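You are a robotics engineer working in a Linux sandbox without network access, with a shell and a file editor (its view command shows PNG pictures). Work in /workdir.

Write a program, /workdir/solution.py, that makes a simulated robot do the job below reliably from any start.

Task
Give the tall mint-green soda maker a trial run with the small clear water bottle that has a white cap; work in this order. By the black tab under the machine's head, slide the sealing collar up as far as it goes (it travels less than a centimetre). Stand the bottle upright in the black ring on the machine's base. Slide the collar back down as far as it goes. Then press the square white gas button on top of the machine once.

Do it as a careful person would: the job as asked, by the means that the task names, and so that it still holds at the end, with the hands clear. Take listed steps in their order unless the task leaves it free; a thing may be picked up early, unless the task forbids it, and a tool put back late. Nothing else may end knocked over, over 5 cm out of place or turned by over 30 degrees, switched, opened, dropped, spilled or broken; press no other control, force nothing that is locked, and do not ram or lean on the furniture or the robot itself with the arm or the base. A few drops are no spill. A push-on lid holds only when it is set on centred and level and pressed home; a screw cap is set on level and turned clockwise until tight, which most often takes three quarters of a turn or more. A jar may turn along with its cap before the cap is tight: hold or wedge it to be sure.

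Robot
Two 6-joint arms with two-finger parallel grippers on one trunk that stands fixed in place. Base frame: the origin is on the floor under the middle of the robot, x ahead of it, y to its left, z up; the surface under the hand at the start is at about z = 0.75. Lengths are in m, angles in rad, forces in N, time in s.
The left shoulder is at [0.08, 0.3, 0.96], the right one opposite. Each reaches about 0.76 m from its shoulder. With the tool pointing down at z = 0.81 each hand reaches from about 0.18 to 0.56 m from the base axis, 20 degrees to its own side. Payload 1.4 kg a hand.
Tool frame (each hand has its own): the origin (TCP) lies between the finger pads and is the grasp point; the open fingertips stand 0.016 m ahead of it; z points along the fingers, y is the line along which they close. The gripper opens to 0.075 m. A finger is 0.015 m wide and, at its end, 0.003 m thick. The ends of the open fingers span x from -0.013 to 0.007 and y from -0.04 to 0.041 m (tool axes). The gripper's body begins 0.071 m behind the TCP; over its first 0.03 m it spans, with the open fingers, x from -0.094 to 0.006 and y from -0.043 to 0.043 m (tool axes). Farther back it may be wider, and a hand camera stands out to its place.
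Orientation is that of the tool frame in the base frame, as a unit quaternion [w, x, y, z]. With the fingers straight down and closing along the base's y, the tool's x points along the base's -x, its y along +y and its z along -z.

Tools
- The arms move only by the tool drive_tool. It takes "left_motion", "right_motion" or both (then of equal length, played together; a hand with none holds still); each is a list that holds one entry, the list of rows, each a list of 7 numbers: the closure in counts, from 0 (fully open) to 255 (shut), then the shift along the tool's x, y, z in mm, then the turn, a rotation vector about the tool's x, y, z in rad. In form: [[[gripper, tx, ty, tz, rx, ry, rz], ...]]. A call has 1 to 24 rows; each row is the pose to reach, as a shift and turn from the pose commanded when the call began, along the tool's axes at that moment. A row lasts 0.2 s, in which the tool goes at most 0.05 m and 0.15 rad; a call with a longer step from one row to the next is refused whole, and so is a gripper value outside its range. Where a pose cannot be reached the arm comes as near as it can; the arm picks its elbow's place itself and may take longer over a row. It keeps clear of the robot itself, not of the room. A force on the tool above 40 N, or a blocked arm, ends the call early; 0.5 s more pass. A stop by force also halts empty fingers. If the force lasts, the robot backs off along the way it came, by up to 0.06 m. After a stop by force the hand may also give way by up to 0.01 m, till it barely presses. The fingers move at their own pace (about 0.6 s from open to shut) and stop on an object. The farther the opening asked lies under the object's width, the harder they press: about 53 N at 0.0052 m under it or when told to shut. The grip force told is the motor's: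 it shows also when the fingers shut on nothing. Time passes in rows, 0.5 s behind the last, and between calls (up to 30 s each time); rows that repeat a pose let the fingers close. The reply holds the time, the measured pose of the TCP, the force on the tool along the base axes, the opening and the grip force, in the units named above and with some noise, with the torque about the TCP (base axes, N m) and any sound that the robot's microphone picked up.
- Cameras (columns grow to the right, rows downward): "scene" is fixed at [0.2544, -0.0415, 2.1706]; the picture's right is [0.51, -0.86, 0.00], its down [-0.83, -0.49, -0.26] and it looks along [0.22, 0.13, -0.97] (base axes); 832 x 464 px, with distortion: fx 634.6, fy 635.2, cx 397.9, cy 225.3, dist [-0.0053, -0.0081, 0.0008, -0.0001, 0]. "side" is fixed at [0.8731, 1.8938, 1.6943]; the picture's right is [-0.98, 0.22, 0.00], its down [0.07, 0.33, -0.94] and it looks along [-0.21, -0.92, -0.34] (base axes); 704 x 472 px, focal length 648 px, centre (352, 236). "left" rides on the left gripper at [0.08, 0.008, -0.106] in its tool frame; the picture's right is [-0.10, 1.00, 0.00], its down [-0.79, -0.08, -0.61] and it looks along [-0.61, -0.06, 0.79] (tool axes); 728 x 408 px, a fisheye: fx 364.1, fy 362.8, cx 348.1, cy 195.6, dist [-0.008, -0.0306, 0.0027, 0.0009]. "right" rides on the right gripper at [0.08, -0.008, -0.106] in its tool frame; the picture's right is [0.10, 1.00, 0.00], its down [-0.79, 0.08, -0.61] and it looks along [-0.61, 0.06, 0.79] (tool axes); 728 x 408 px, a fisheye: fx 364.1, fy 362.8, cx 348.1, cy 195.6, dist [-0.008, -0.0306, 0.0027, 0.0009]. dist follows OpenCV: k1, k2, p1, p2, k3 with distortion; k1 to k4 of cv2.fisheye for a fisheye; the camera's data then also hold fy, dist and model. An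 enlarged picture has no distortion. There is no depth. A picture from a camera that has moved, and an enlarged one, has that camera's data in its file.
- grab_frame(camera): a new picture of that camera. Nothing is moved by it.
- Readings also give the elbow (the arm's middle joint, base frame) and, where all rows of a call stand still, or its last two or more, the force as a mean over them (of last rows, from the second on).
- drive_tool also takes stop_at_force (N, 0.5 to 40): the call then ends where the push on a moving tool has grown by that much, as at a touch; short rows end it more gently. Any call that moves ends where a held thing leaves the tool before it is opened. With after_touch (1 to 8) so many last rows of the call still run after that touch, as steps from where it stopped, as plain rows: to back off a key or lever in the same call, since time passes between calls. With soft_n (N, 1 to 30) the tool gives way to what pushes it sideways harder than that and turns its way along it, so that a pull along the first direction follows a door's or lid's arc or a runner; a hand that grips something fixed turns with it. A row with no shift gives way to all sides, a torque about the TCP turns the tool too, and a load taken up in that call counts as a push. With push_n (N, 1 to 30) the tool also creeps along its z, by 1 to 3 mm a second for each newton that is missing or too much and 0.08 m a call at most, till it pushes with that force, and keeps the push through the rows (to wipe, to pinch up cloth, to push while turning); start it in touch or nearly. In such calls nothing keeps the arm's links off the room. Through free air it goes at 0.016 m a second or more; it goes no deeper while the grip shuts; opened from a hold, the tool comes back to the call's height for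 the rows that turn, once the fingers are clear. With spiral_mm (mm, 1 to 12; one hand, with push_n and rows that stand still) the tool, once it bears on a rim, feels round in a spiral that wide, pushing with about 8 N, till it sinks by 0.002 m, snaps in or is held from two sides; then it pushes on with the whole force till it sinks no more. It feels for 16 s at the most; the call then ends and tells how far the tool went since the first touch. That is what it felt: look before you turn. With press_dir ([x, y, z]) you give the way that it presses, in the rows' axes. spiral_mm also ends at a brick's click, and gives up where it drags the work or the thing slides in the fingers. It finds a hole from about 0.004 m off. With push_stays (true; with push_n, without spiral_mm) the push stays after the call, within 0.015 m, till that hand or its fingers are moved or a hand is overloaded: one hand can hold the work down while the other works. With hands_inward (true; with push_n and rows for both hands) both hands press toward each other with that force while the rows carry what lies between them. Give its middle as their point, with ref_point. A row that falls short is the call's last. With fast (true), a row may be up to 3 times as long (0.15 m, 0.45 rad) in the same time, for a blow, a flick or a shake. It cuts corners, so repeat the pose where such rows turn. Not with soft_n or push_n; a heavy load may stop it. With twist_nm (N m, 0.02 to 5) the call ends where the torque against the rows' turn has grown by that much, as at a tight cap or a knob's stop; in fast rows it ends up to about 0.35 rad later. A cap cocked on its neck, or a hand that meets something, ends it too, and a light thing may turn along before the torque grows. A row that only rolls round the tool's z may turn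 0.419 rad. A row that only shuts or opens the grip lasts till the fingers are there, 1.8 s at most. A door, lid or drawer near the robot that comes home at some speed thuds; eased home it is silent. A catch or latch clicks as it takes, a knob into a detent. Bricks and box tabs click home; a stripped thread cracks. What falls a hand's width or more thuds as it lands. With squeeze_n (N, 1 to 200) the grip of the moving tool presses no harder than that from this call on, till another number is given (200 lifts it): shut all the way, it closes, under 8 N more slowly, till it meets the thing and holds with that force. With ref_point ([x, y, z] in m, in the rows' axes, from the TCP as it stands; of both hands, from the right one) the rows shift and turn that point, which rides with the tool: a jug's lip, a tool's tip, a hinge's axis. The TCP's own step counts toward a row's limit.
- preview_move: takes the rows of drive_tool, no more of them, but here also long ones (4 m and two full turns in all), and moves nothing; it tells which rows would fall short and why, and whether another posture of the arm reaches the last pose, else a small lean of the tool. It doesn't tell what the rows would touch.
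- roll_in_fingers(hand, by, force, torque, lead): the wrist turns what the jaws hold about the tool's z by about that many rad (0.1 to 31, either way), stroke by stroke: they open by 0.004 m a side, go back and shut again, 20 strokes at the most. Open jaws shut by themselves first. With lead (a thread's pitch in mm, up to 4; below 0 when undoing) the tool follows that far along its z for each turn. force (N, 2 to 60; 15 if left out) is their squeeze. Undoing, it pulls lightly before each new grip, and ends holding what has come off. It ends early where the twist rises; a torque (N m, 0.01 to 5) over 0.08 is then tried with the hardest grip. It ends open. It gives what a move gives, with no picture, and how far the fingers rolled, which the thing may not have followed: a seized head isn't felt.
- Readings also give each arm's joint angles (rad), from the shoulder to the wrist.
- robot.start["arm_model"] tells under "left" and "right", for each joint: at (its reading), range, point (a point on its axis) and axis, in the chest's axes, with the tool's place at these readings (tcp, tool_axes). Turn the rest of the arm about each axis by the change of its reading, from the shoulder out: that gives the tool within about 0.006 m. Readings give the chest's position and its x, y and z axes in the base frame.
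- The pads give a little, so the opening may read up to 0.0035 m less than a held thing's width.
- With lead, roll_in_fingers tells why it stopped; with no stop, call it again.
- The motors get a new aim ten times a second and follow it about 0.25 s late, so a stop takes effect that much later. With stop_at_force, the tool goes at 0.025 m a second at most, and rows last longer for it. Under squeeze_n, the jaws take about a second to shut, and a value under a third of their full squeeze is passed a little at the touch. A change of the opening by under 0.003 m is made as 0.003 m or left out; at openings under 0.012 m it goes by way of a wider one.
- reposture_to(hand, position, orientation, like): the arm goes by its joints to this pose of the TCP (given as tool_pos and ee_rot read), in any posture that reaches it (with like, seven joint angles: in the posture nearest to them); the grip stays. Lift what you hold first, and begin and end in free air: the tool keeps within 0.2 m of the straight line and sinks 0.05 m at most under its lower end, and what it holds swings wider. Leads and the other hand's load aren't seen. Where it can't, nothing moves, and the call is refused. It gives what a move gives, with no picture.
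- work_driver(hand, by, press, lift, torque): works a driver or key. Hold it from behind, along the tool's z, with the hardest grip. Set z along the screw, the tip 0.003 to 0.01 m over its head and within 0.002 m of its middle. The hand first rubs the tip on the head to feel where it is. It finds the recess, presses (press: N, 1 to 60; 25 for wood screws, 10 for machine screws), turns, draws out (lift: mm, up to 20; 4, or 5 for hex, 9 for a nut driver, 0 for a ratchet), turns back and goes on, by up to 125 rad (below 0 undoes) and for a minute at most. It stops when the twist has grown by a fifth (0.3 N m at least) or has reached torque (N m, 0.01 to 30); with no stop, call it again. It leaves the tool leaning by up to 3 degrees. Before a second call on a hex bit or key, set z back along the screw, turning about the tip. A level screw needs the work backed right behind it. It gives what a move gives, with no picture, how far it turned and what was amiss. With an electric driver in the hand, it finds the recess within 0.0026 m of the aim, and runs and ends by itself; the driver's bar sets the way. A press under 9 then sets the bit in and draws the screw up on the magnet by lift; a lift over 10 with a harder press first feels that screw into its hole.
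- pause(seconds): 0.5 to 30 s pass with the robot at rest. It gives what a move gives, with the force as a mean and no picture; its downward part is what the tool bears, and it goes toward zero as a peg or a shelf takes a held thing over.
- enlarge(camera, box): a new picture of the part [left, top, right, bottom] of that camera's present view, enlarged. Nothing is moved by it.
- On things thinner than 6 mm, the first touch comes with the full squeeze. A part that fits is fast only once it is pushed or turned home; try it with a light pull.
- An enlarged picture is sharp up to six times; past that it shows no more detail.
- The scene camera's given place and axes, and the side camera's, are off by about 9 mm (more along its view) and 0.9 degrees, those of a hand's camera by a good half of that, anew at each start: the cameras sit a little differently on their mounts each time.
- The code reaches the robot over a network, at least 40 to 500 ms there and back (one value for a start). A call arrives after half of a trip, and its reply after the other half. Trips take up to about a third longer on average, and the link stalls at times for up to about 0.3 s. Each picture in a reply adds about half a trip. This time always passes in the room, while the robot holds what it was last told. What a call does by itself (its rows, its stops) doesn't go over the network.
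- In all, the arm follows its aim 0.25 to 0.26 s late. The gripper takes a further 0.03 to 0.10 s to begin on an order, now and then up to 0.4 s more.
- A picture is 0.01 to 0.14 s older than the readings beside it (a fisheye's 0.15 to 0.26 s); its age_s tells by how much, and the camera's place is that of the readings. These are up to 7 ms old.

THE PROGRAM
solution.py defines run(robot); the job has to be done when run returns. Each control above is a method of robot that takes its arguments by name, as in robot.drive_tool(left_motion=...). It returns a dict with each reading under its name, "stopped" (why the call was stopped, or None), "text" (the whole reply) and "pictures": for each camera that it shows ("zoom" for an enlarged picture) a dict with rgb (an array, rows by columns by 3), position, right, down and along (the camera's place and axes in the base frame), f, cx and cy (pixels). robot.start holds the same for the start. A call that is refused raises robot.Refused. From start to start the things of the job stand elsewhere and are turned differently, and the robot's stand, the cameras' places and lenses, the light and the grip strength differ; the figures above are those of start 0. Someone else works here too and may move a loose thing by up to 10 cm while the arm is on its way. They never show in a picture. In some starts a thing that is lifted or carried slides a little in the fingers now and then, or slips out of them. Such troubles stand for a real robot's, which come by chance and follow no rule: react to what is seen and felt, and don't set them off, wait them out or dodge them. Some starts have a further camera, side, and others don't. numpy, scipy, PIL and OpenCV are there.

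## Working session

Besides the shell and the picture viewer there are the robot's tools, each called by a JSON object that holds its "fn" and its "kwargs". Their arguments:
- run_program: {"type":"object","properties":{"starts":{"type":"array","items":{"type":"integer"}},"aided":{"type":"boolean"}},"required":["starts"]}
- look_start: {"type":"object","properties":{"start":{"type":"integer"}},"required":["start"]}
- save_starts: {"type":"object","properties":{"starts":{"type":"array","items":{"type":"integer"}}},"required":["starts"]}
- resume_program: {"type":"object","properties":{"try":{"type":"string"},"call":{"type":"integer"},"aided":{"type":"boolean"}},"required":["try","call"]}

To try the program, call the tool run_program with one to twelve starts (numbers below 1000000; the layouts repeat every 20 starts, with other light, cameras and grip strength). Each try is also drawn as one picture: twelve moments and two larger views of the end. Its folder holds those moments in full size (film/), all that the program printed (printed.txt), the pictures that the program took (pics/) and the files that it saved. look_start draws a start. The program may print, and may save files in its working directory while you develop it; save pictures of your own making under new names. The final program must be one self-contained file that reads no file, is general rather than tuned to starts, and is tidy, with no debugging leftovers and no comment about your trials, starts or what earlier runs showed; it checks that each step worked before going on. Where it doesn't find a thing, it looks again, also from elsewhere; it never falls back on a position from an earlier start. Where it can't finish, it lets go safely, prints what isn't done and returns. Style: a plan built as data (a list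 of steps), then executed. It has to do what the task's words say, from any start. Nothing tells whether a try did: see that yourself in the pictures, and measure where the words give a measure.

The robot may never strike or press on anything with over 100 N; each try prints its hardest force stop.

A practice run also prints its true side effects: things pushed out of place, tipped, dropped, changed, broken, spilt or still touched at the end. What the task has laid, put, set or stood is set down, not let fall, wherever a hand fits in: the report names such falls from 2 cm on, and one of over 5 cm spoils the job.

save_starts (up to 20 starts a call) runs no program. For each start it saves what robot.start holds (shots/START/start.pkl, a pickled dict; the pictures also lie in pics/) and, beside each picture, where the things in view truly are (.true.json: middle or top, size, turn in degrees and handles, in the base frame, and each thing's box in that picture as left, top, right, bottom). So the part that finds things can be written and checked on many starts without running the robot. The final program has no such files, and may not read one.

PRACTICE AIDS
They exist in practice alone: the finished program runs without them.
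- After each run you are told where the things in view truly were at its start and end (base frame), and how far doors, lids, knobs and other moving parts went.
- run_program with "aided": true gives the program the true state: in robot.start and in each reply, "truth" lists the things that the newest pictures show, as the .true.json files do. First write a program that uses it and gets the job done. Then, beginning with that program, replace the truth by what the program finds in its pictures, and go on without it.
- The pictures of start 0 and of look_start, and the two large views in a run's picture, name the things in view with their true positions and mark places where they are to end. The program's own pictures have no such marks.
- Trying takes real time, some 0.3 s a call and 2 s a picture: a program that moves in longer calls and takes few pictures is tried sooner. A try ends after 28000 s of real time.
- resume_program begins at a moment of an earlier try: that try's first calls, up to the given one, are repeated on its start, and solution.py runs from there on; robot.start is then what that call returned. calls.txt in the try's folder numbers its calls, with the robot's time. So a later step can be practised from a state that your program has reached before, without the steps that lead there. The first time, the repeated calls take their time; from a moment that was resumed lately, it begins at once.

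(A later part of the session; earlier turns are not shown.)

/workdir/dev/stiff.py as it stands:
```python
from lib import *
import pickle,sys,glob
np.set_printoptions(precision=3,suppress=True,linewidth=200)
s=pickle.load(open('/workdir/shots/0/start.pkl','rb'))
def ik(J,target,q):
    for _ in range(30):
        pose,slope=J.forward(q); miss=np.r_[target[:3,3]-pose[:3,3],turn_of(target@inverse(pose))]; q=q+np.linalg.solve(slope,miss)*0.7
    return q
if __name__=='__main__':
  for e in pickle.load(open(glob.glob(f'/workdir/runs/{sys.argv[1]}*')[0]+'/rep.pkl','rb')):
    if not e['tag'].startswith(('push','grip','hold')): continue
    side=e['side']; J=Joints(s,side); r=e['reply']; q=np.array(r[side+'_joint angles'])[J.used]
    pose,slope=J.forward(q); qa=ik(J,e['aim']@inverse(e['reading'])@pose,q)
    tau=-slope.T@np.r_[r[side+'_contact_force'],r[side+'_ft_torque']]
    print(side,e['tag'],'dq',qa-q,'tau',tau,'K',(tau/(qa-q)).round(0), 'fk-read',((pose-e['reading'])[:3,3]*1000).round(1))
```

```bash
cd /workdir/dev; grep -v "^l hold" ../runs/011_start3/printed.txt | cut -c1-230 | sed -n 8,52p; echo; grep -v "^l hold" ../runs/011_start13/printed.txt | cut -c1-175 | awk 'NR>=13 && NR<=24 || NR>=31 && NR<=45 || NR>=55 && NR<=72'; python stiff.py 011_start3 | cut -c1-120 | tail -42 | grep right | awk 'NR<=4||NR>=16'
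```

```text
   low share 0.70 hits 129 err [-4.189  -1.1576  2.6595] [ 1.41 -0.77  2.36] rel [-0.0468  0.0803  0.0496]
l  t=22.5 p=[0.632  0.1495 0.7918] lag=[-1.5  2.2  5.8] [-0.3 -0.2 -0.1] F=[-5.7  0.4  1.9] gap=0.0 gf=32.9 collar=7.5 btn=-0.0 M=[0.7, 0.13, 0.922]/-90.0/0  
   over share 0.67 hits 105 err [-4.2077 -1.9223  3.4179] [ 1.11 -1.06  2.49] rel [-0.0184  0.0193  0.0283]
l touch t=25.1 p=[0.6419 0.1491 0.7749] lag=[2.1 1.8 9.5] [-0.8 -0.4 -0.2] F=[-2.8  1.1  2.2] gap=0.0 gf=32.6 collar=7.5 btn=-0.0 M=[0.7, 0.13, 0.922]/-90.0/0  
r nudge t=31.4 p=[0.5918 0.1347 1.0069] lag=[-3.3  1.9  5.8] [ 0.5 -0.7 -0.1] F=[-10.7 -13.4   0.8] gap=0.034 gf=0.0 collar=7.5 btn=-0.0 M=[0.7, 0.13, 0.922]/-90.0/0  
r nudge t=32.8 p=[0.5923 0.1323 0.9916] lag=[-1.1  4.2 -5.6] [-0.2 -0.2  0.2] F=[ 4.7  6.4 -1.2] gap=0.034 gf=0.4 collar=7.5 btn=-0.0 M=[0.7, 0.13, 0.922]/-90.0/0  
r grip t=35.9 p=[0.5916 0.1314 1.0045] lag=[-1.8  3.3  7.3] [ 1.2 -1.4  0.3] F=[-2.5 -3.4 -0.8] gap=0.0056 gf=57.0 collar=7.4 btn=-0.0 M=[0.7, 0.13, 0.922]/-90.0/0  
r push 3.0 rise 0.9 t=37.7 p=[0.5909 0.1317 1.0063] lag=[  0.2   1.3 -27.5] [-3.   2.8  0.1] F=[ 2.6  2.8 -2.9] gap=0.0056 gf=57.3 collar=7.4 btn=-0.0 M=[0.7, 0.13, 0.922]/-90.0/0  
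r push 5.0 rise 1.3 t=39.5 p=[0.5907 0.1317 1.0073] lag=[  1.1   2.7 -46. ] [-5.1  4.8 -0. ] F=[-1.6 -1.1 -4.4] gap=0.0056 gf=56.7 collar=7.4 btn=-0.0 M=[0.7, 0.13, 0.922]/-90.0/0  
r push 7.0 rise 1.5 t=41.4 p=[0.5906 0.1316 1.0081] lag=[  2.6   4.6 -64.6] [-7.2  6.6 -0.1] F=[-4.6 -6.4 -6. ] gap=0.0056 gf=56.9 collar=7.4 btn=-0.0 M=[0.7, 0.13, 0.922]/-90.0/0  
r push 9.0 rise 2.2 t=45.0 p=[0.5907 0.131  1.0094] lag=[  4.9   6.7 -82.6] [-9.3  8.6 -0. ] F=[-1.  -1.1 -7.8] gap=0.0056 gf=57.2 collar=7.3 btn=-0.0 M=[0.7, 0.13, 0.922]/-90.0/0  
r push 11.0 rise 2.6 t=48.7 p=[0.5909 0.1305 1.0104] lag=[   7.6    9.4 -100.8] [-11.5  10.4  -0.1] F=[  2.1   1.4 -10.4] gap=0.0056 gf=57.0 collar=7.2 btn=-0.0 M=[0.7, 0.13, 0.922]/-90.0/0  
r push 13.0 rise 3.4 t=52.4 p=[0.5905 0.131  1.0118] lag=[  10.2   13.8 -118.3] [-13.4  12.4   0.1] F=[  5.2   4.5 -10.6] gap=0.0056 gf=56.5 collar=7.1 btn=-0.0 M=[0.7, 0.13, 0.922]/-90.0/0  
r push 15.0 rise 4.0 t=56.1 p=[0.5906 0.1307 1.013 ] lag=[  13.8   17.9 -135.8] [-15.6  14.3   0.2] F=[  7.1   9.2 -12.4] gap=0.0056 gf=57.3 collar=7.0 btn=-0.0 M=[0.7, 0.13, 0.922]/-90.0/0  
r push 17.0 rise 10.7 t=59.7 p=[0.5902 0.13   1.0203] lag=[  17.4   22.2 -147. ] [-17.3  15.5   0.2] F=[  4.2   5.1 -14.9] gap=0.0056 gf=57.3 collar=-0.0 btn=-0.0 M=[0.7, 0.13, 0.922]/-90.0/0  ['heard: click']
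r push 19.0 rise 10.9 t=63.5 p=[0.5903 0.1293 1.0211] lag=[  21.8   27.1 -164.4] [-19.2  17.5   0.3] F=[ -4.3  -5.9 -17.1] gap=0.0056 gf=57.1 collar=-0.0 btn=-0.0 M=[0.7, 0.13, 0.922]/-90.0/0  
r push 21.0 rise 11.3 t=67.2 p=[0.5908 0.1288 1.0221] lag=[  27.1   32.8 -181.2] [-21.4  19.3   0.3] F=[ -4.7  -5.7 -17.7] gap=0.0056 gf=57.2 collar=-0.0 btn=-0.0 M=[0.7, 0.13, 0.922]/-90.0/0  
r push 23.0 rise 11.7 t=70.9 p=[0.5912 0.1284 1.0231] lag=[  32.7   39.  -197.7] [-23.6  21.6   0.4] F=[ -2.7  -4.  -20.8] gap=0.0056 gf=56.7 collar=-0.0 btn=-0.0 M=[0.7, 0.13, 0.922]/-90.0/0  
r push 25.0 rise 11.6 t=74.6 p=[0.5906 0.129  1.0236] lag=[  37.7   46.8 -214.2] [-25.6  23.6   0.7] F=[-11.1 -14.4 -22.5] gap=0.0056 gf=57.5 collar=-0.0 btn=-0.0 M=[0.7, 0.13, 0.922]/-90.0/0  
r push 27.0 rise 12.5 t=78.3 p=[0.591  0.1285 1.0251] lag=[  44.1   54.  -229.4] [-27.6  25.5   0.9] F=[ -1.1  -2.7 -23.7] gap=0.0056 gf=57.3 collar=-0.0 btn=-0.0 M=[0.7, 0.13, 0.922]/-90.0/0  
r push trouble t=81.4 p=[0.5889 0.129  1.0154] lag=[0. 0. 0.] [ 0. -0. -0.] F=[-13.  -12.7  -2.4] gap=0.0056 gf=57.4 collar=-0.0 btn=-0.0 M=[0.696, 0.13, 0.923]/-89.0/0 stopped in row 2 (right hand): the force on the tool passed i
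l relax t=86.3 p=[0.6649 0.1669 0.9566] lag=[ 23.   17.8 181.7] [-16.6 -23.   -2.7] F=[ 6.6  0.  -0.8] gap=0.0 gf=32.5 collar=-0.0 btn=-0.0 M=[0.695, 0.131, 0.922]/-90.0/0  ['stops so far: 1, the hardest at 40 N']
r open t=88.1 p=[0.5877 0.1311 1.019 ] lag=[-1.2  2.1  3.6] [ 0.5 -1.3 -0.4] F=[-5.2 -4.9 -1.3] gap=0.0196 gf=1.0 collar=-0.0 btn=-0.0 M=[0.695, 0.131, 0.922]/-90.0/0  ['stops so far: 1, the hardest at 40 N']
r  t=91.8 p=[0.5399 0.124  1.0091] lag=[ 4.6 -0.3 -0.9] [ 0.5 -2.2 -0.8] F=[ 4.4  5.5 -1.5] gap=0.0751 gf=0.1 collar=0.2 btn=-0.0 M=[0.695, 0.131, 0.922]/-90.0/0  ['stops so far: 1, the hardest at 40 N']
   up share 0.77 hits 208 err [15.0594 -4.8099 -8.875 ] [-2.15  0.03  0.44] rel [-0.1039 -0.0078  0.2441]
l  t=98.4 p=[0.5502 0.3208 0.9945] lag=[ -1.8  47.9 100.5] [-16.5 -23.9  -2.5] F=[-0.8 -0.3  0.5] gap=0.0747 gf=0.1 collar=0.2 btn=-0.0 M=[0.695, 0.131, 0.922]/-90.0/0  ['stops so far: 1, the hardest at 40 N']
r nudge t=102.9 p=[0.57   0.1411 1.0272] lag=[-15.6  10.7  17.8] [ 1.8 -3.3 -0.5] F=[-9.7 -5.2  1.5] gap=0.0255 gf=0.0 collar=0.2 btn=-0.0 M=[0.704, 0.139, 0.922]/-93.0/0  ['stops so far: 1, the hardest at 40 N']
r nudge t=104.5 p=[0.5846 0.1424 1.0256] lag=[-21.   23.1  33.4] [ 3.4 -4.8  1.5] F=[-12.2  -4.9   2.6] gap=0.0255 gf=0.0 collar=0.3 btn=-0.0 M=[0.718, 0.14, 0.922]/-94.0/0  ['stops so far: 1, the hardest at 40 N']
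r grip t=107.3 p=[0.6101 0.1137 1.0197] lag=[ 4.5 -5.6 27.5] [ 2.9 -4.2 -1.5] F=[-5.8 -6.3  2.5] gap=0.0 gf=43.3 collar=0.1 btn=-0.0 M=[0.718, 0.14, 0.922]/-94.0/0  ['stops so far: 1, the hardest at 40 N']
r push -3.0 rise 1.5 t=109.2 p=[0.6125 0.1125 1.0203] lag=[ 2.3 -1.2 30.2] [ 3.1 -4.6 -1.1] F=[-4.6 -4.   2.2] gap=0.0 gf=44.3 collar=0.1 btn=-0.0 M=[0.718, 0.14, 0.922]/-94.0/0  ['stops so far: 1, the hardest at 40 N']
r push -5.0 rise 1.1 t=111.1 p=[0.6129 0.1121 1.0193] lag=[ 3.3 -0.8 48.8] [ 5.2 -6.6 -1.3] F=[-6.8 -6.1  3.5] gap=0.0 gf=43.8 collar=0.1 btn=-0.0 M=[0.718, 0.14, 0.922]/-94.0/0  ['stops so far: 1, the hardest at 40 N']
r push -7.0 rise 0.8 t=113.0 p=[0.6129 0.1121 1.0184] lag=[ 4.3  0.6 67.4] [ 7.5 -8.8 -1.1] F=[1.6 2.8 5.7] gap=0.0 gf=43.7 collar=0.2 btn=-0.0 M=[0.718, 0.14, 0.922]/-94.0/0  ['stops so far: 1, the hardest at 40 N']
r push -9.0 rise 0.1 t=114.8 p=[0.613  0.1124 1.0171] lag=[ 6.   2.9 85.5] [ 10.1 -11.1  -0.7] F=[2.9 3.1 6.3] gap=0.0 gf=43.9 collar=0.2 btn=-0.0 M=[0.718, 0.14, 0.922]/-94.0/0  ['stops so far: 1, the hardest at 40 N']
r push -11.0 rise -0.7 t=116.6 p=[0.6128 0.1128 1.0157] lag=[  7.8   5.9 103.3] [ 11.3 -12.3  -1.2] F=[-5.2 -3.8  9.3] gap=0.0 gf=43.8 collar=0.3 btn=-0.0 M=[0.718, 0.14, 0.922]/-94.0/0  ['stops so far: 1, the hardest at 40 N']
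r push -13.0 rise -1.6 t=118.5 p=[0.613  0.1135 1.0142] lag=[ 10.5   9.7 120.8] [ 13.3 -14.2  -1.1] F=[-7.6 -5.2 11.3] gap=0.0 gf=43.9 collar=0.4 btn=-0.0 M=[0.718, 0.14, 0.922]/-94.0/0  ['stops so far: 1, the hardest at 40 N']
r push -15.0 rise -9.1 t=120.3 p=[0.6127 0.114  1.0061] lag=[ 13.2  14.  131.5] [ 15.3 -15.9  -0.8] F=[-1.   1.3 12.3] gap=0.0 gf=43.4 collar=7.5 btn=-0.0 M=[0.718, 0.14, 0.922]/-94.0/0  ['heard: click', 'stops so far: 1, the hard
r push -17.0 rise -9.9 t=122.2 p=[0.613  0.1143 1.0047] lag=[ 16.9  18.6 148.5] [ 16.9 -17.6  -0.9] F=[-6.3 -4.9 14.4] gap=0.0 gf=43.4 collar=7.5 btn=-0.0 M=[0.718, 0.14, 0.922]/-94.0/0  ['stops so far: 1, the hardest at 40 N']
r push -19.0 rise -10.3 t=124.0 p=[0.6128 0.1147 1.0037] lag=[ 20.6  23.9 165.6] [ 19.3 -19.6  -0.7] F=[-3.4 -2.  16.7] gap=0.0 gf=43.5 collar=7.5 btn=-0.0 M=[0.718, 0.14, 0.922]/-94.0/0  ['stops so far: 1, the hardest at 40 N']
r push -21.0 rise -13.2 t=125.9 p=[0.6125 0.1149 1.0002] lag=[ 24.7  29.5 179.9] [ 21.7 -21.6  -0.3] F=[ 1.1  2.1 17.3] gap=0.0 gf=43.1 collar=7.5 btn=-0.0 M=[0.718, 0.14, 0.922]/-94.0/0  ['stops so far: 1, the hardest at 40 N']
r push -23.0 rise -13.8 t=127.8 p=[0.6126 0.1154 0.999 ] lag=[ 29.5  35.9 196.1] [ 23.7 -23.1  -0.3] F=[ 0.2  1.5 20.7] gap=0.0 gf=43.1 collar=7.5 btn=-0.0 M=[0.718, 0.14, 0.922]/-94.0/0  ['stops so far: 1, the hardest at 40 N']
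r push -25.0 rise -14.5 t=129.7 p=[0.6125 0.1159 0.9977] lag=[ 34.6  42.8 211.8] [ 25.9 -25.1  -0. ] F=[-4.5 -1.1 20.8] gap=0.0 gf=43.7 collar=7.5 btn=-0.0 M=[0.718, 0.14, 0.922]/-94.0/0  ['stops so far: 1, the hardest at 40 N']
r push -27.0 rise -16.5 t=131.5 p=[0.6122 0.1162 0.9951] lag=[ 39.9  50.  225.7] [ 28.4 -27.3   0.4] F=[-4.6 -1.4 22.5] gap=0.0 gf=43.2 collar=7.5 btn=-0.0 M=[0.718, 0.14, 0.922]/-94.0/0  ['stops so far: 1, the hardest at 40 N']
r push -29.0 rise -21.7 t=133.4 p=[0.6124 0.117  0.9893] lag=[ 46.   58.2 235.9] [ 30.2 -28.9   0.8] F=[-2.4  0.4 23.3] gap=0.0 gf=43.5 collar=7.5 btn=-0.0 M=[0.718, 0.14, 0.922]/-94.0/0  ['stops so far: 1, the hardest at 40 N']
r push trouble t=135.7 p=[0.6106 0.1137 1.0101] lag=[0. 0. 0.] [-0. -0.  0.] F=[ -9.7 -12.4   2.9] gap=0.0 gf=44.0 collar=7.5 btn=-0.0 M=[0.718, 0.14, 0.922]/-94.0/0 stopped in row 4 (right hand): the arm was blocked (hand on some
r open t=137.6 p=[0.611  0.1141 1.0272] lag=[ 0.4  0.4 17.1] [ 1.  -1.  -0.7] F=[-3.8 -3.9  4.1] gap=0.0296 gf=0.1 collar=7.5 btn=-0.0 M=[0.718, 0.14, 0.922]/-94.0/0  ['stops so far: 2, the hardest at 40 N']

r nudge t=28.9 p=[0.4918 0.029  1.0016] lag=[-1.8 -2.8  2. ] [ 0.2 -0.1 -0.3] F=[-2.9 -2.4  1.2] gap=0.0342 gf=0.0 collar=7.5 btn=-0.0 M=[0.6, 0.03, 0.922]/-90.0/0  
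r grip t=31.1 p=[0.492  0.0297 1.0039] lag=[-1.6 -2.1  4.3] [-0.  -0.3 -0.1] F=[-3.2 -3.4  1.1] gap=0.0056 gf=51.2 collar=7.3 btn=-0.0 M=[0.6, 0.03, 0.922]/-90.0/0  
r push 3.0 rise 0.6 t=32.6 p=[0.4917 0.029  1.0054] lag=[ -0.8  -1.2 -15.5] [-2.4  1.9 -0.1] F=[-1.1 -0.4 -2. ] gap=0.0056 gf=51.4 collar=7.3 btn=-0.0 M=[0.6, 0.03, 0.922]/-90
r push 5.0 rise 0.5 t=34.2 p=[0.4918 0.029  1.0059] lag=[ -0.7  -1.3 -26.4] [-3.8  3.2 -0.1] F=[-1.5  0.3 -4.7] gap=0.0056 gf=51.3 collar=7.3 btn=-0.0 M=[0.6, 0.03, 0.922]/-90
r push 7.0 rise 0.4 t=35.8 p=[0.4915 0.029  1.0064] lag=[ -0.9  -1.  -37.2] [-5.3  4.4 -0. ] F=[-0.8 -1.8 -6.3] gap=0.0056 gf=51.0 collar=7.2 btn=-0.0 M=[0.6, 0.03, 0.922]/-90
r push 9.0 rise 0.3 t=39.0 p=[0.4922 0.0283 1.0069] lag=[  0.1  -1.2 -48.1] [-6.8  5.6 -0.1] F=[-2.4 -0.3 -7.2] gap=0.0056 gf=50.9 collar=7.1 btn=-0.0 M=[0.6, 0.03, 0.922]/-90
r push 11.0 rise 0.6 t=42.1 p=[0.4922 0.0283 1.0078] lag=[  0.6  -0.4 -58.5] [-8.3  6.8 -0. ] F=[-2.2 -1.8 -8.6] gap=0.0056 gf=50.9 collar=6.7 btn=-0.0 M=[0.6, 0.03, 0.922]/-9
r push 13.0 rise 7.0 t=45.3 p=[0.4913 0.0285 1.0148] lag=[  0.4   0.9 -62.8] [-9.7  7.6  0.2] F=[ -1.2   0.  -11.4] gap=0.0056 gf=50.6 collar=-0.0 btn=-0.0 M=[0.6, 0.03, 0.922
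r push 15.0 rise 6.7 t=48.5 p=[0.491  0.0284 1.0151] lag=[  1.    2.2 -73.8] [-11.2   8.9   0.2] F=[ -3.1  -4.4 -11.6] gap=0.0056 gf=51.0 collar=-0.0 btn=-0.0 M=[0.6, 0.03, 0.
r push 17.0 rise 6.9 t=51.6 p=[0.4915 0.028  1.0159] lag=[  2.5   3.4 -84.2] [-12.6  10.1   0.3] F=[ -0.5  -2.  -14.1] gap=0.0056 gf=50.6 collar=-0.0 btn=-0.0 M=[0.6, 0.03, 0.
r push 19.0 rise 6.7 t=54.8 p=[0.4913 0.028  1.0163] lag=[  3.6   5.3 -94.9] [-14.1  11.3   0.3] F=[ -2.1  -2.2 -15.6] gap=0.0056 gf=51.3 collar=-0.0 btn=-0.0 M=[0.6, 0.03, 0.
r push 21.0 rise 6.6 t=58.0 p=[0.4914 0.0278 1.0168] lag=[   5.1    7.3 -105.4] [-15.5  12.5   0.5] F=[ -2.8  -4.2 -17.6] gap=0.0056 gf=50.3 collar=-0.0 btn=-0.0 M=[0.6, 0.03,
r push 35.0 rise 5.8 t=79.3 p=[0.4917 0.0263 1.0202] lag=[  20.3   27.9 -176.3] [-25.9  21.1   1.3] F=[ -2.9  -5.5 -30.5] gap=0.0056 gf=50.6 collar=-0.0 btn=-0.0 M=[0.6, 0.03,
l relax t=89.5 p=[0.5389 0.0505 0.7748] lag=[0.3 0.5 0.2] [-0.4 -0.3 -0. ] F=[-1.   0.3  0.4] gap=0.0 gf=22.2 collar=0.0 btn=-0.0 M=[0.6, 0.03, 0.922]/-90.0/0  
r open t=91.1 p=[0.4915 0.0296 1.0092] lag=[-0.5 -0.1  5.3] [ 0.3 -0.2 -0.1] F=[-0.6  1.3  1.3] gap=0.0196 gf=0.0 collar=0.0 btn=-0.0 M=[0.6, 0.03, 0.922]/-90.0/0  
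r  t=94.2 p=[0.4381 0.0377 1.0055] lag=[ 2.8  1.9 -4.5] [-0.5  0.2  0.3] F=[ 2.2  2.9 -1. ] gap=0.0748 gf=0.1 collar=0.0 btn=-0.0 M=[0.6, 0.03, 0.922]/-90.0/0  
   up share 0.73 hits 204 err [7.1274 1.7935 0.1092] [-6.84  0.47  1.03] rel [-0.1105  0.0062  0.2412]
l  t=99.7 p=[0.453  0.1721 0.8878] lag=[ 1.  -0.8 -6.2] [ 0.2  0.4 -0. ] F=[ 4.3 -0.2 -1.4] gap=0.0747 gf=0.1 collar=0.0 btn=-0.0 M=[0.6, 0.03, 0.922]/-90.0/0  
r nudge t=103.3 p=[0.4865 0.0285 1.0192] lag=[-1.2 -0.5  4.1] [ 0.1 -0.3 -0.1] F=[-2.2 -4.   1. ] gap=0.0261 gf=0.1 collar=0.0 btn=-0.0 M=[0.6, 0.03, 0.922]/-90.0/0  
r nudge t=104.4 p=[0.4904 0.0316 1.0116] lag=[-0.8  1.1  5.7] [ 0.2 -0.2 -0. ] F=[-2.8 -2.9  1. ] gap=0.0261 gf=0.0 collar=0.0 btn=-0.0 M=[0.6, 0.03, 0.922]/-90.0/0  
r grip t=106.6 p=[0.4906 0.0317 1.011 ] lag=[-0.6  1.2  5.1] [ 0.2 -0.1  0. ] F=[-2.2 -1.9  1.4] gap=0.0056 gf=51.0 collar=0.3 btn=-0.0 M=[0.6, 0.03, 0.922]/-90.0/0  
r push -3.0 rise 0.3 t=108.2 p=[0.4903 0.0323 1.0104] lag=[ 0.5  1.6 16.4] [ 1.9 -1.7  0.1] F=[-2.4 -2.7  2.5] gap=0.0056 gf=51.1 collar=0.3 btn=-0.0 M=[0.6, 0.03, 0.922]/-90.
r push -5.0 rise 0.4 t=109.8 p=[0.49   0.0327 1.0099] lag=[ 1.   3.1 27.2] [ 3.5 -3.   0.1] F=[0.6 0.6 4.5] gap=0.0056 gf=50.9 collar=0.3 btn=-0.0 M=[0.6, 0.03, 0.922]/-90.0/0
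r push -7.0 rise 0.3 t=111.4 p=[0.4899 0.0328 1.0092] lag=[ 1.8  4.5 37.7] [ 4.9 -4.3  0.2] F=[1.5 0.8 6. ] gap=0.0056 gf=51.6 collar=0.3 btn=-0.0 M=[0.6, 0.03, 0.922]/-90.0/0
r push -9.0 rise 0.2 t=112.9 p=[0.4899 0.0329 1.0085] lag=[ 2.9  6.2 48.1] [ 6.4 -5.6  0.5] F=[2.1 4.1 7.2] gap=0.0056 gf=51.0 collar=0.6 btn=-0.0 M=[0.6, 0.03, 0.922]/-90.0/0
r push -11.0 rise -6.1 t=114.5 p=[0.4893 0.0333 1.0016] lag=[ 3.7  8.5 52.3] [ 7.7 -6.2  0.6] F=[1.  2.5 8.2] gap=0.0056 gf=51.1 collar=7.5 btn=-0.0 M=[0.6, 0.03, 0.922]/-90.0
r push -13.0 rise -6.4 t=116.1 p=[0.4897 0.0334 1.0007] lag=[ 5.6 10.7 62.3] [ 9.2 -7.6  0.5] F=[ 1.   2.3 10.4] gap=0.0056 gf=50.8 collar=7.5 btn=-0.0 M=[0.6, 0.03, 0.922]/-9
r push -33.0 rise -13.2 t=131.9 p=[0.489  0.0352 0.9879] lag=[ 29.4  47.9 151.3] [ 23.1 -19.    1.9] F=[ 2.2  5.2 27.1] gap=0.0056 gf=50.6 collar=7.5 btn=-0.0 M=[0.6, 0.03, 0.
r push -35.0 rise -13.3 t=133.5 p=[0.489  0.0352 0.9872] lag=[ 32.8  52.8 159.8] [ 24.6 -20.2   2. ] F=[ 0.2  1.2 28. ] gap=0.0056 gf=51.4 collar=7.5 btn=-0.0 M=[0.6, 0.03, 0.
r open t=140.7 p=[0.4901 0.0337 1.0062] lag=[-0.5  2.  -4.8] [-0.2  0.3  0.4] F=[-0.8 -1.  -0.8] gap=0.0295 gf=0.0 collar=7.5 btn=-0.0 M=[0.6, 0.03, 0.922]/-90.0/0  
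r  t=143.9 p=[0.4369 0.0366 1.0001] lag=[ 1.6  0.8 -2.9] [-0.6  0.4  0.3] F=[ 1.2  4.  -1.3] gap=0.075 gf=0.1 collar=7.5 btn=-0.0 M=[0.6, 0.03, 0.922]/-90.0/0  
   down share 0.77 hits 215 err [ 7.6693  1.2174 -0.2844] [-6.89  0.37  1.07] rel [-0.1128  0.0058  0.2356]
l  t=151.6 p=[0.4851 0.1235 1.1432] lag=[-3.5  2.1  4.2] [-0.1 -0.6 -0.2] F=[-3.4 -0.3 -1.1] gap=0.0747 gf=0.2 collar=7.5 btn=-0.0 M=[0.6, 0.03, 0.922]/-90.0/0  
   btn share 0.74 hits 223 err [-3.555  -1.8889  5.1797] [ 0.23 -1.56  1.16] rel [-0.0628  0.0905  0.3797]
l  t=157.9 p=[0.538  0.0575 1.1256] lag=[-2.2  1.1  2.1] [-0.1  0.  -0.1] F=[-5.1  1.9 -2.4] gap=0.0 gf=38.8 collar=7.5 btn=-0.0 M=[0.6, 0.03, 0.922]/-90.0/0  
   btn share 0.58 hits 151 err [-2.9174  1.2562  3.8864] [-0.54 -1.47  0.81] rel [-0.0112  0.0308  0.3607]
l  t=159.9 p=[0.5502 0.0446 1.1115] lag=[-2.   3.2 -0. ] [-0.   0.4 -0.3] F=[-7.1  2.7 -1.9] gap=0.0 gf=38.8 collar=7.5 btn=-0.0 M=[0.6, 0.03, 0.922]/-90.0/0  
l  t=161.3 p=[0.5521 0.0413 1.1079] lag=[-0.1  1.8  5.9] [-0.  -0.3 -0.2] F=[0.7 0.2 1.1] gap=0.0 gf=39.1 collar=7.5 btn=-0.0 M=[0.6, 0.03, 0.922]/-90.0/0  
   btn share 0.69 hits 112 err [-6.5336 -0.8275  6.9744] [-0.22 -1.75  0.88] rel [-0.0012  0.0091  0.3473]
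l push -3.0 rise -13.6 t=163.2 p=[0.5492 0.0409 1.0969] lag=[ 1.3 -0.  11.7] [-0.8 -1.6 -0.2] F=[-2.9  1.   0.9] gap=0.0 gf=38.9 collar=7.5 btn=2.1 M=[0.6, 0.03, 0.922]/-90.0/
l push -5.0 rise -15.3 t=164.8 p=[0.5493 0.0405 1.0946] lag=[ 3.  -1.9 26.7] [-1.8 -3.9 -0.4] F=[-2.   1.1  2.6] gap=0.0 gf=39.1 collar=7.5 btn=3.7 M=[0.6, 0.03, 0.922]/-90.0/
l push -7.0 rise -15.5 t=166.4 p=[0.5496 0.041  1.0938] lag=[ 5.6 -3.  43. ] [-3.1 -6.8 -0.6] F=[1.6 0.4 5. ] gap=0.0 gf=39.3 collar=7.5 btn=4.0 M=[0.6, 0.03, 0.922]/-90.0/0  
l push -9.0 rise -16.0 t=168.0 p=[0.5498 0.0417 1.0927] lag=[ 8.9 -4.1 58.7] [-4.3 -9.5 -0.8] F=[ 0.8 -0.5  6.6] gap=0.0 gf=39.6 collar=7.5 btn=4.0 M=[0.6, 0.03, 0.922]/-90.0/
l push -11.0 rise -16.3 t=169.6 p=[0.5499 0.0412 1.0918] lag=[12.8 -6.6 74.5] [ -5.5 -12.3  -0.9] F=[1.  0.7 8.6] gap=0.0 gf=38.7 collar=7.5 btn=4.0 M=[0.6, 0.03, 0.922]/-90.0
l push -13.0 rise -16.5 t=171.1 p=[0.5501 0.0421 1.091 ] lag=[17.6 -7.9 90. ] [ -6.8 -14.8  -0.9] F=[ 0.9 -1.8 10.3] gap=0.0 gf=39.3 collar=7.5 btn=4.0 M=[0.6, 0.03, 0.922]/-9
right grip dq [-0.005 -0.002  0.009  0.031  0.001  0.009] tau [ 0.692 -0.218 -0.475 -0.039 -0.65  -0.094] K [-136.  103.
right push 3.0 rise 0.9 dq [-0.001 -0.02  -0.02  -0.039 -0.    -0.01 ] tau [-0.175 -2.141 -1.034 -0.54   0.37  -0.132] K
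right push 5.0 rise 1.3 dq [-0.002 -0.037 -0.027 -0.07  -0.004 -0.017] tau [-0.031 -2.857 -1.994 -0.808 -0.349 -0.164] K
right push 7.0 rise 1.5 dq [-0.002 -0.053 -0.036 -0.097 -0.005 -0.022] tau [ 1.32  -3.583 -2.987 -1.065 -1.233 -0.196] K
right grip dq [ 0.008 -0.001  0.035  0.077 -0.02   0.036] tau [ 0.89   2.189  0.616  0.416 -1.184  0.106] K [  112. -260
right push -3.0 rise 1.5 dq [ 0.002 -0.008  0.054  0.075 -0.017  0.04 ] tau [ 0.147  1.873  0.702  0.438 -0.731  0.051] 
right push -5.0 rise 1.1 dq [ 0.002  0.002  0.075  0.099 -0.022  0.045] tau [ 0.339  2.907  1.111  0.658 -1.135  0.106] 
right push -7.0 rise 0.8 dq [ 0.002  0.018  0.08   0.139 -0.019  0.052] tau [-0.92   3.524  2.477  0.915  0.659  0.125] 
right push -9.0 rise 0.1 dq [ 0.003  0.034  0.082  0.183 -0.012  0.055] tau [-0.458  3.845  2.764  0.997  0.679  0.096] 
right push -11.0 rise -0.7 dq [ 0.     0.043  0.118  0.17  -0.025  0.058] tau [-0.258  6.483  3.58   1.551 -0.637  0.228
right push -13.0 rise -1.6 dq [-0.     0.054  0.138  0.189 -0.025  0.062] tau [-0.574  7.895  4.242  1.822 -0.899  0.305
right push -15.0 rise -9.1 dq [-0.001  0.063  0.136  0.23  -0.023  0.063] tau [-1.038  8.006  5.042  1.978  0.151  0.293
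right push -17.0 rise -9.9 dq [-0.002  0.074  0.161  0.238 -0.028  0.068] tau [-0.19   9.747  5.453  2.234 -0.837  0.437
right push -19.0 rise -10.3 dq [-0.002  0.088  0.172  0.27  -0.026  0.072] tau [-0.472 11.047  6.595  2.623 -0.309  0.47
right push -21.0 rise -13.2 dq [-0.002  0.106  0.168  0.312 -0.021  0.073] tau [-0.636 11.103  7.103  2.708  0.391  0.43
right push -23.0 rise -13.8 dq [-0.003  0.117  0.194  0.316 -0.023  0.07 ] tau [-0.832 13.315  8.369  3.178  0.366  0.57
right push -25.0 rise -14.5 dq [-0.003  0.129  0.209  0.343 -0.022  0.074] tau [-1.549 13.655  8.192  3.21  -0.115  0.56
right push -27.0 rise -16.5 dq [-0.004  0.146  0.206  0.39  -0.018  0.079] tau [-1.382 14.907  8.998  3.629 -0.209  0.49
right push -29.0 rise -21.7 dq [-0.003  0.153  0.218  0.421 -0.014  0.087] tau [-1.368 15.356  9.504  3.816  0.08   0.47
right push trouble dq [ 0.  0.  0. -0.  0.  0.] tau [ 2.562  2.875  0.521  0.673 -2.372  0.093] K [ 7.693e+15  1.295e+16/workdir/dev/stiff.py:15: RuntimeWarning: divide by zero encountered in divide
  print(side,e['tag'],'dq',qa-q,'tau',tau,'K',(tau/(qa-q)).round(0), 'fk-read',((pose-e['reading'])[:3,3]*1000).round(1))
```

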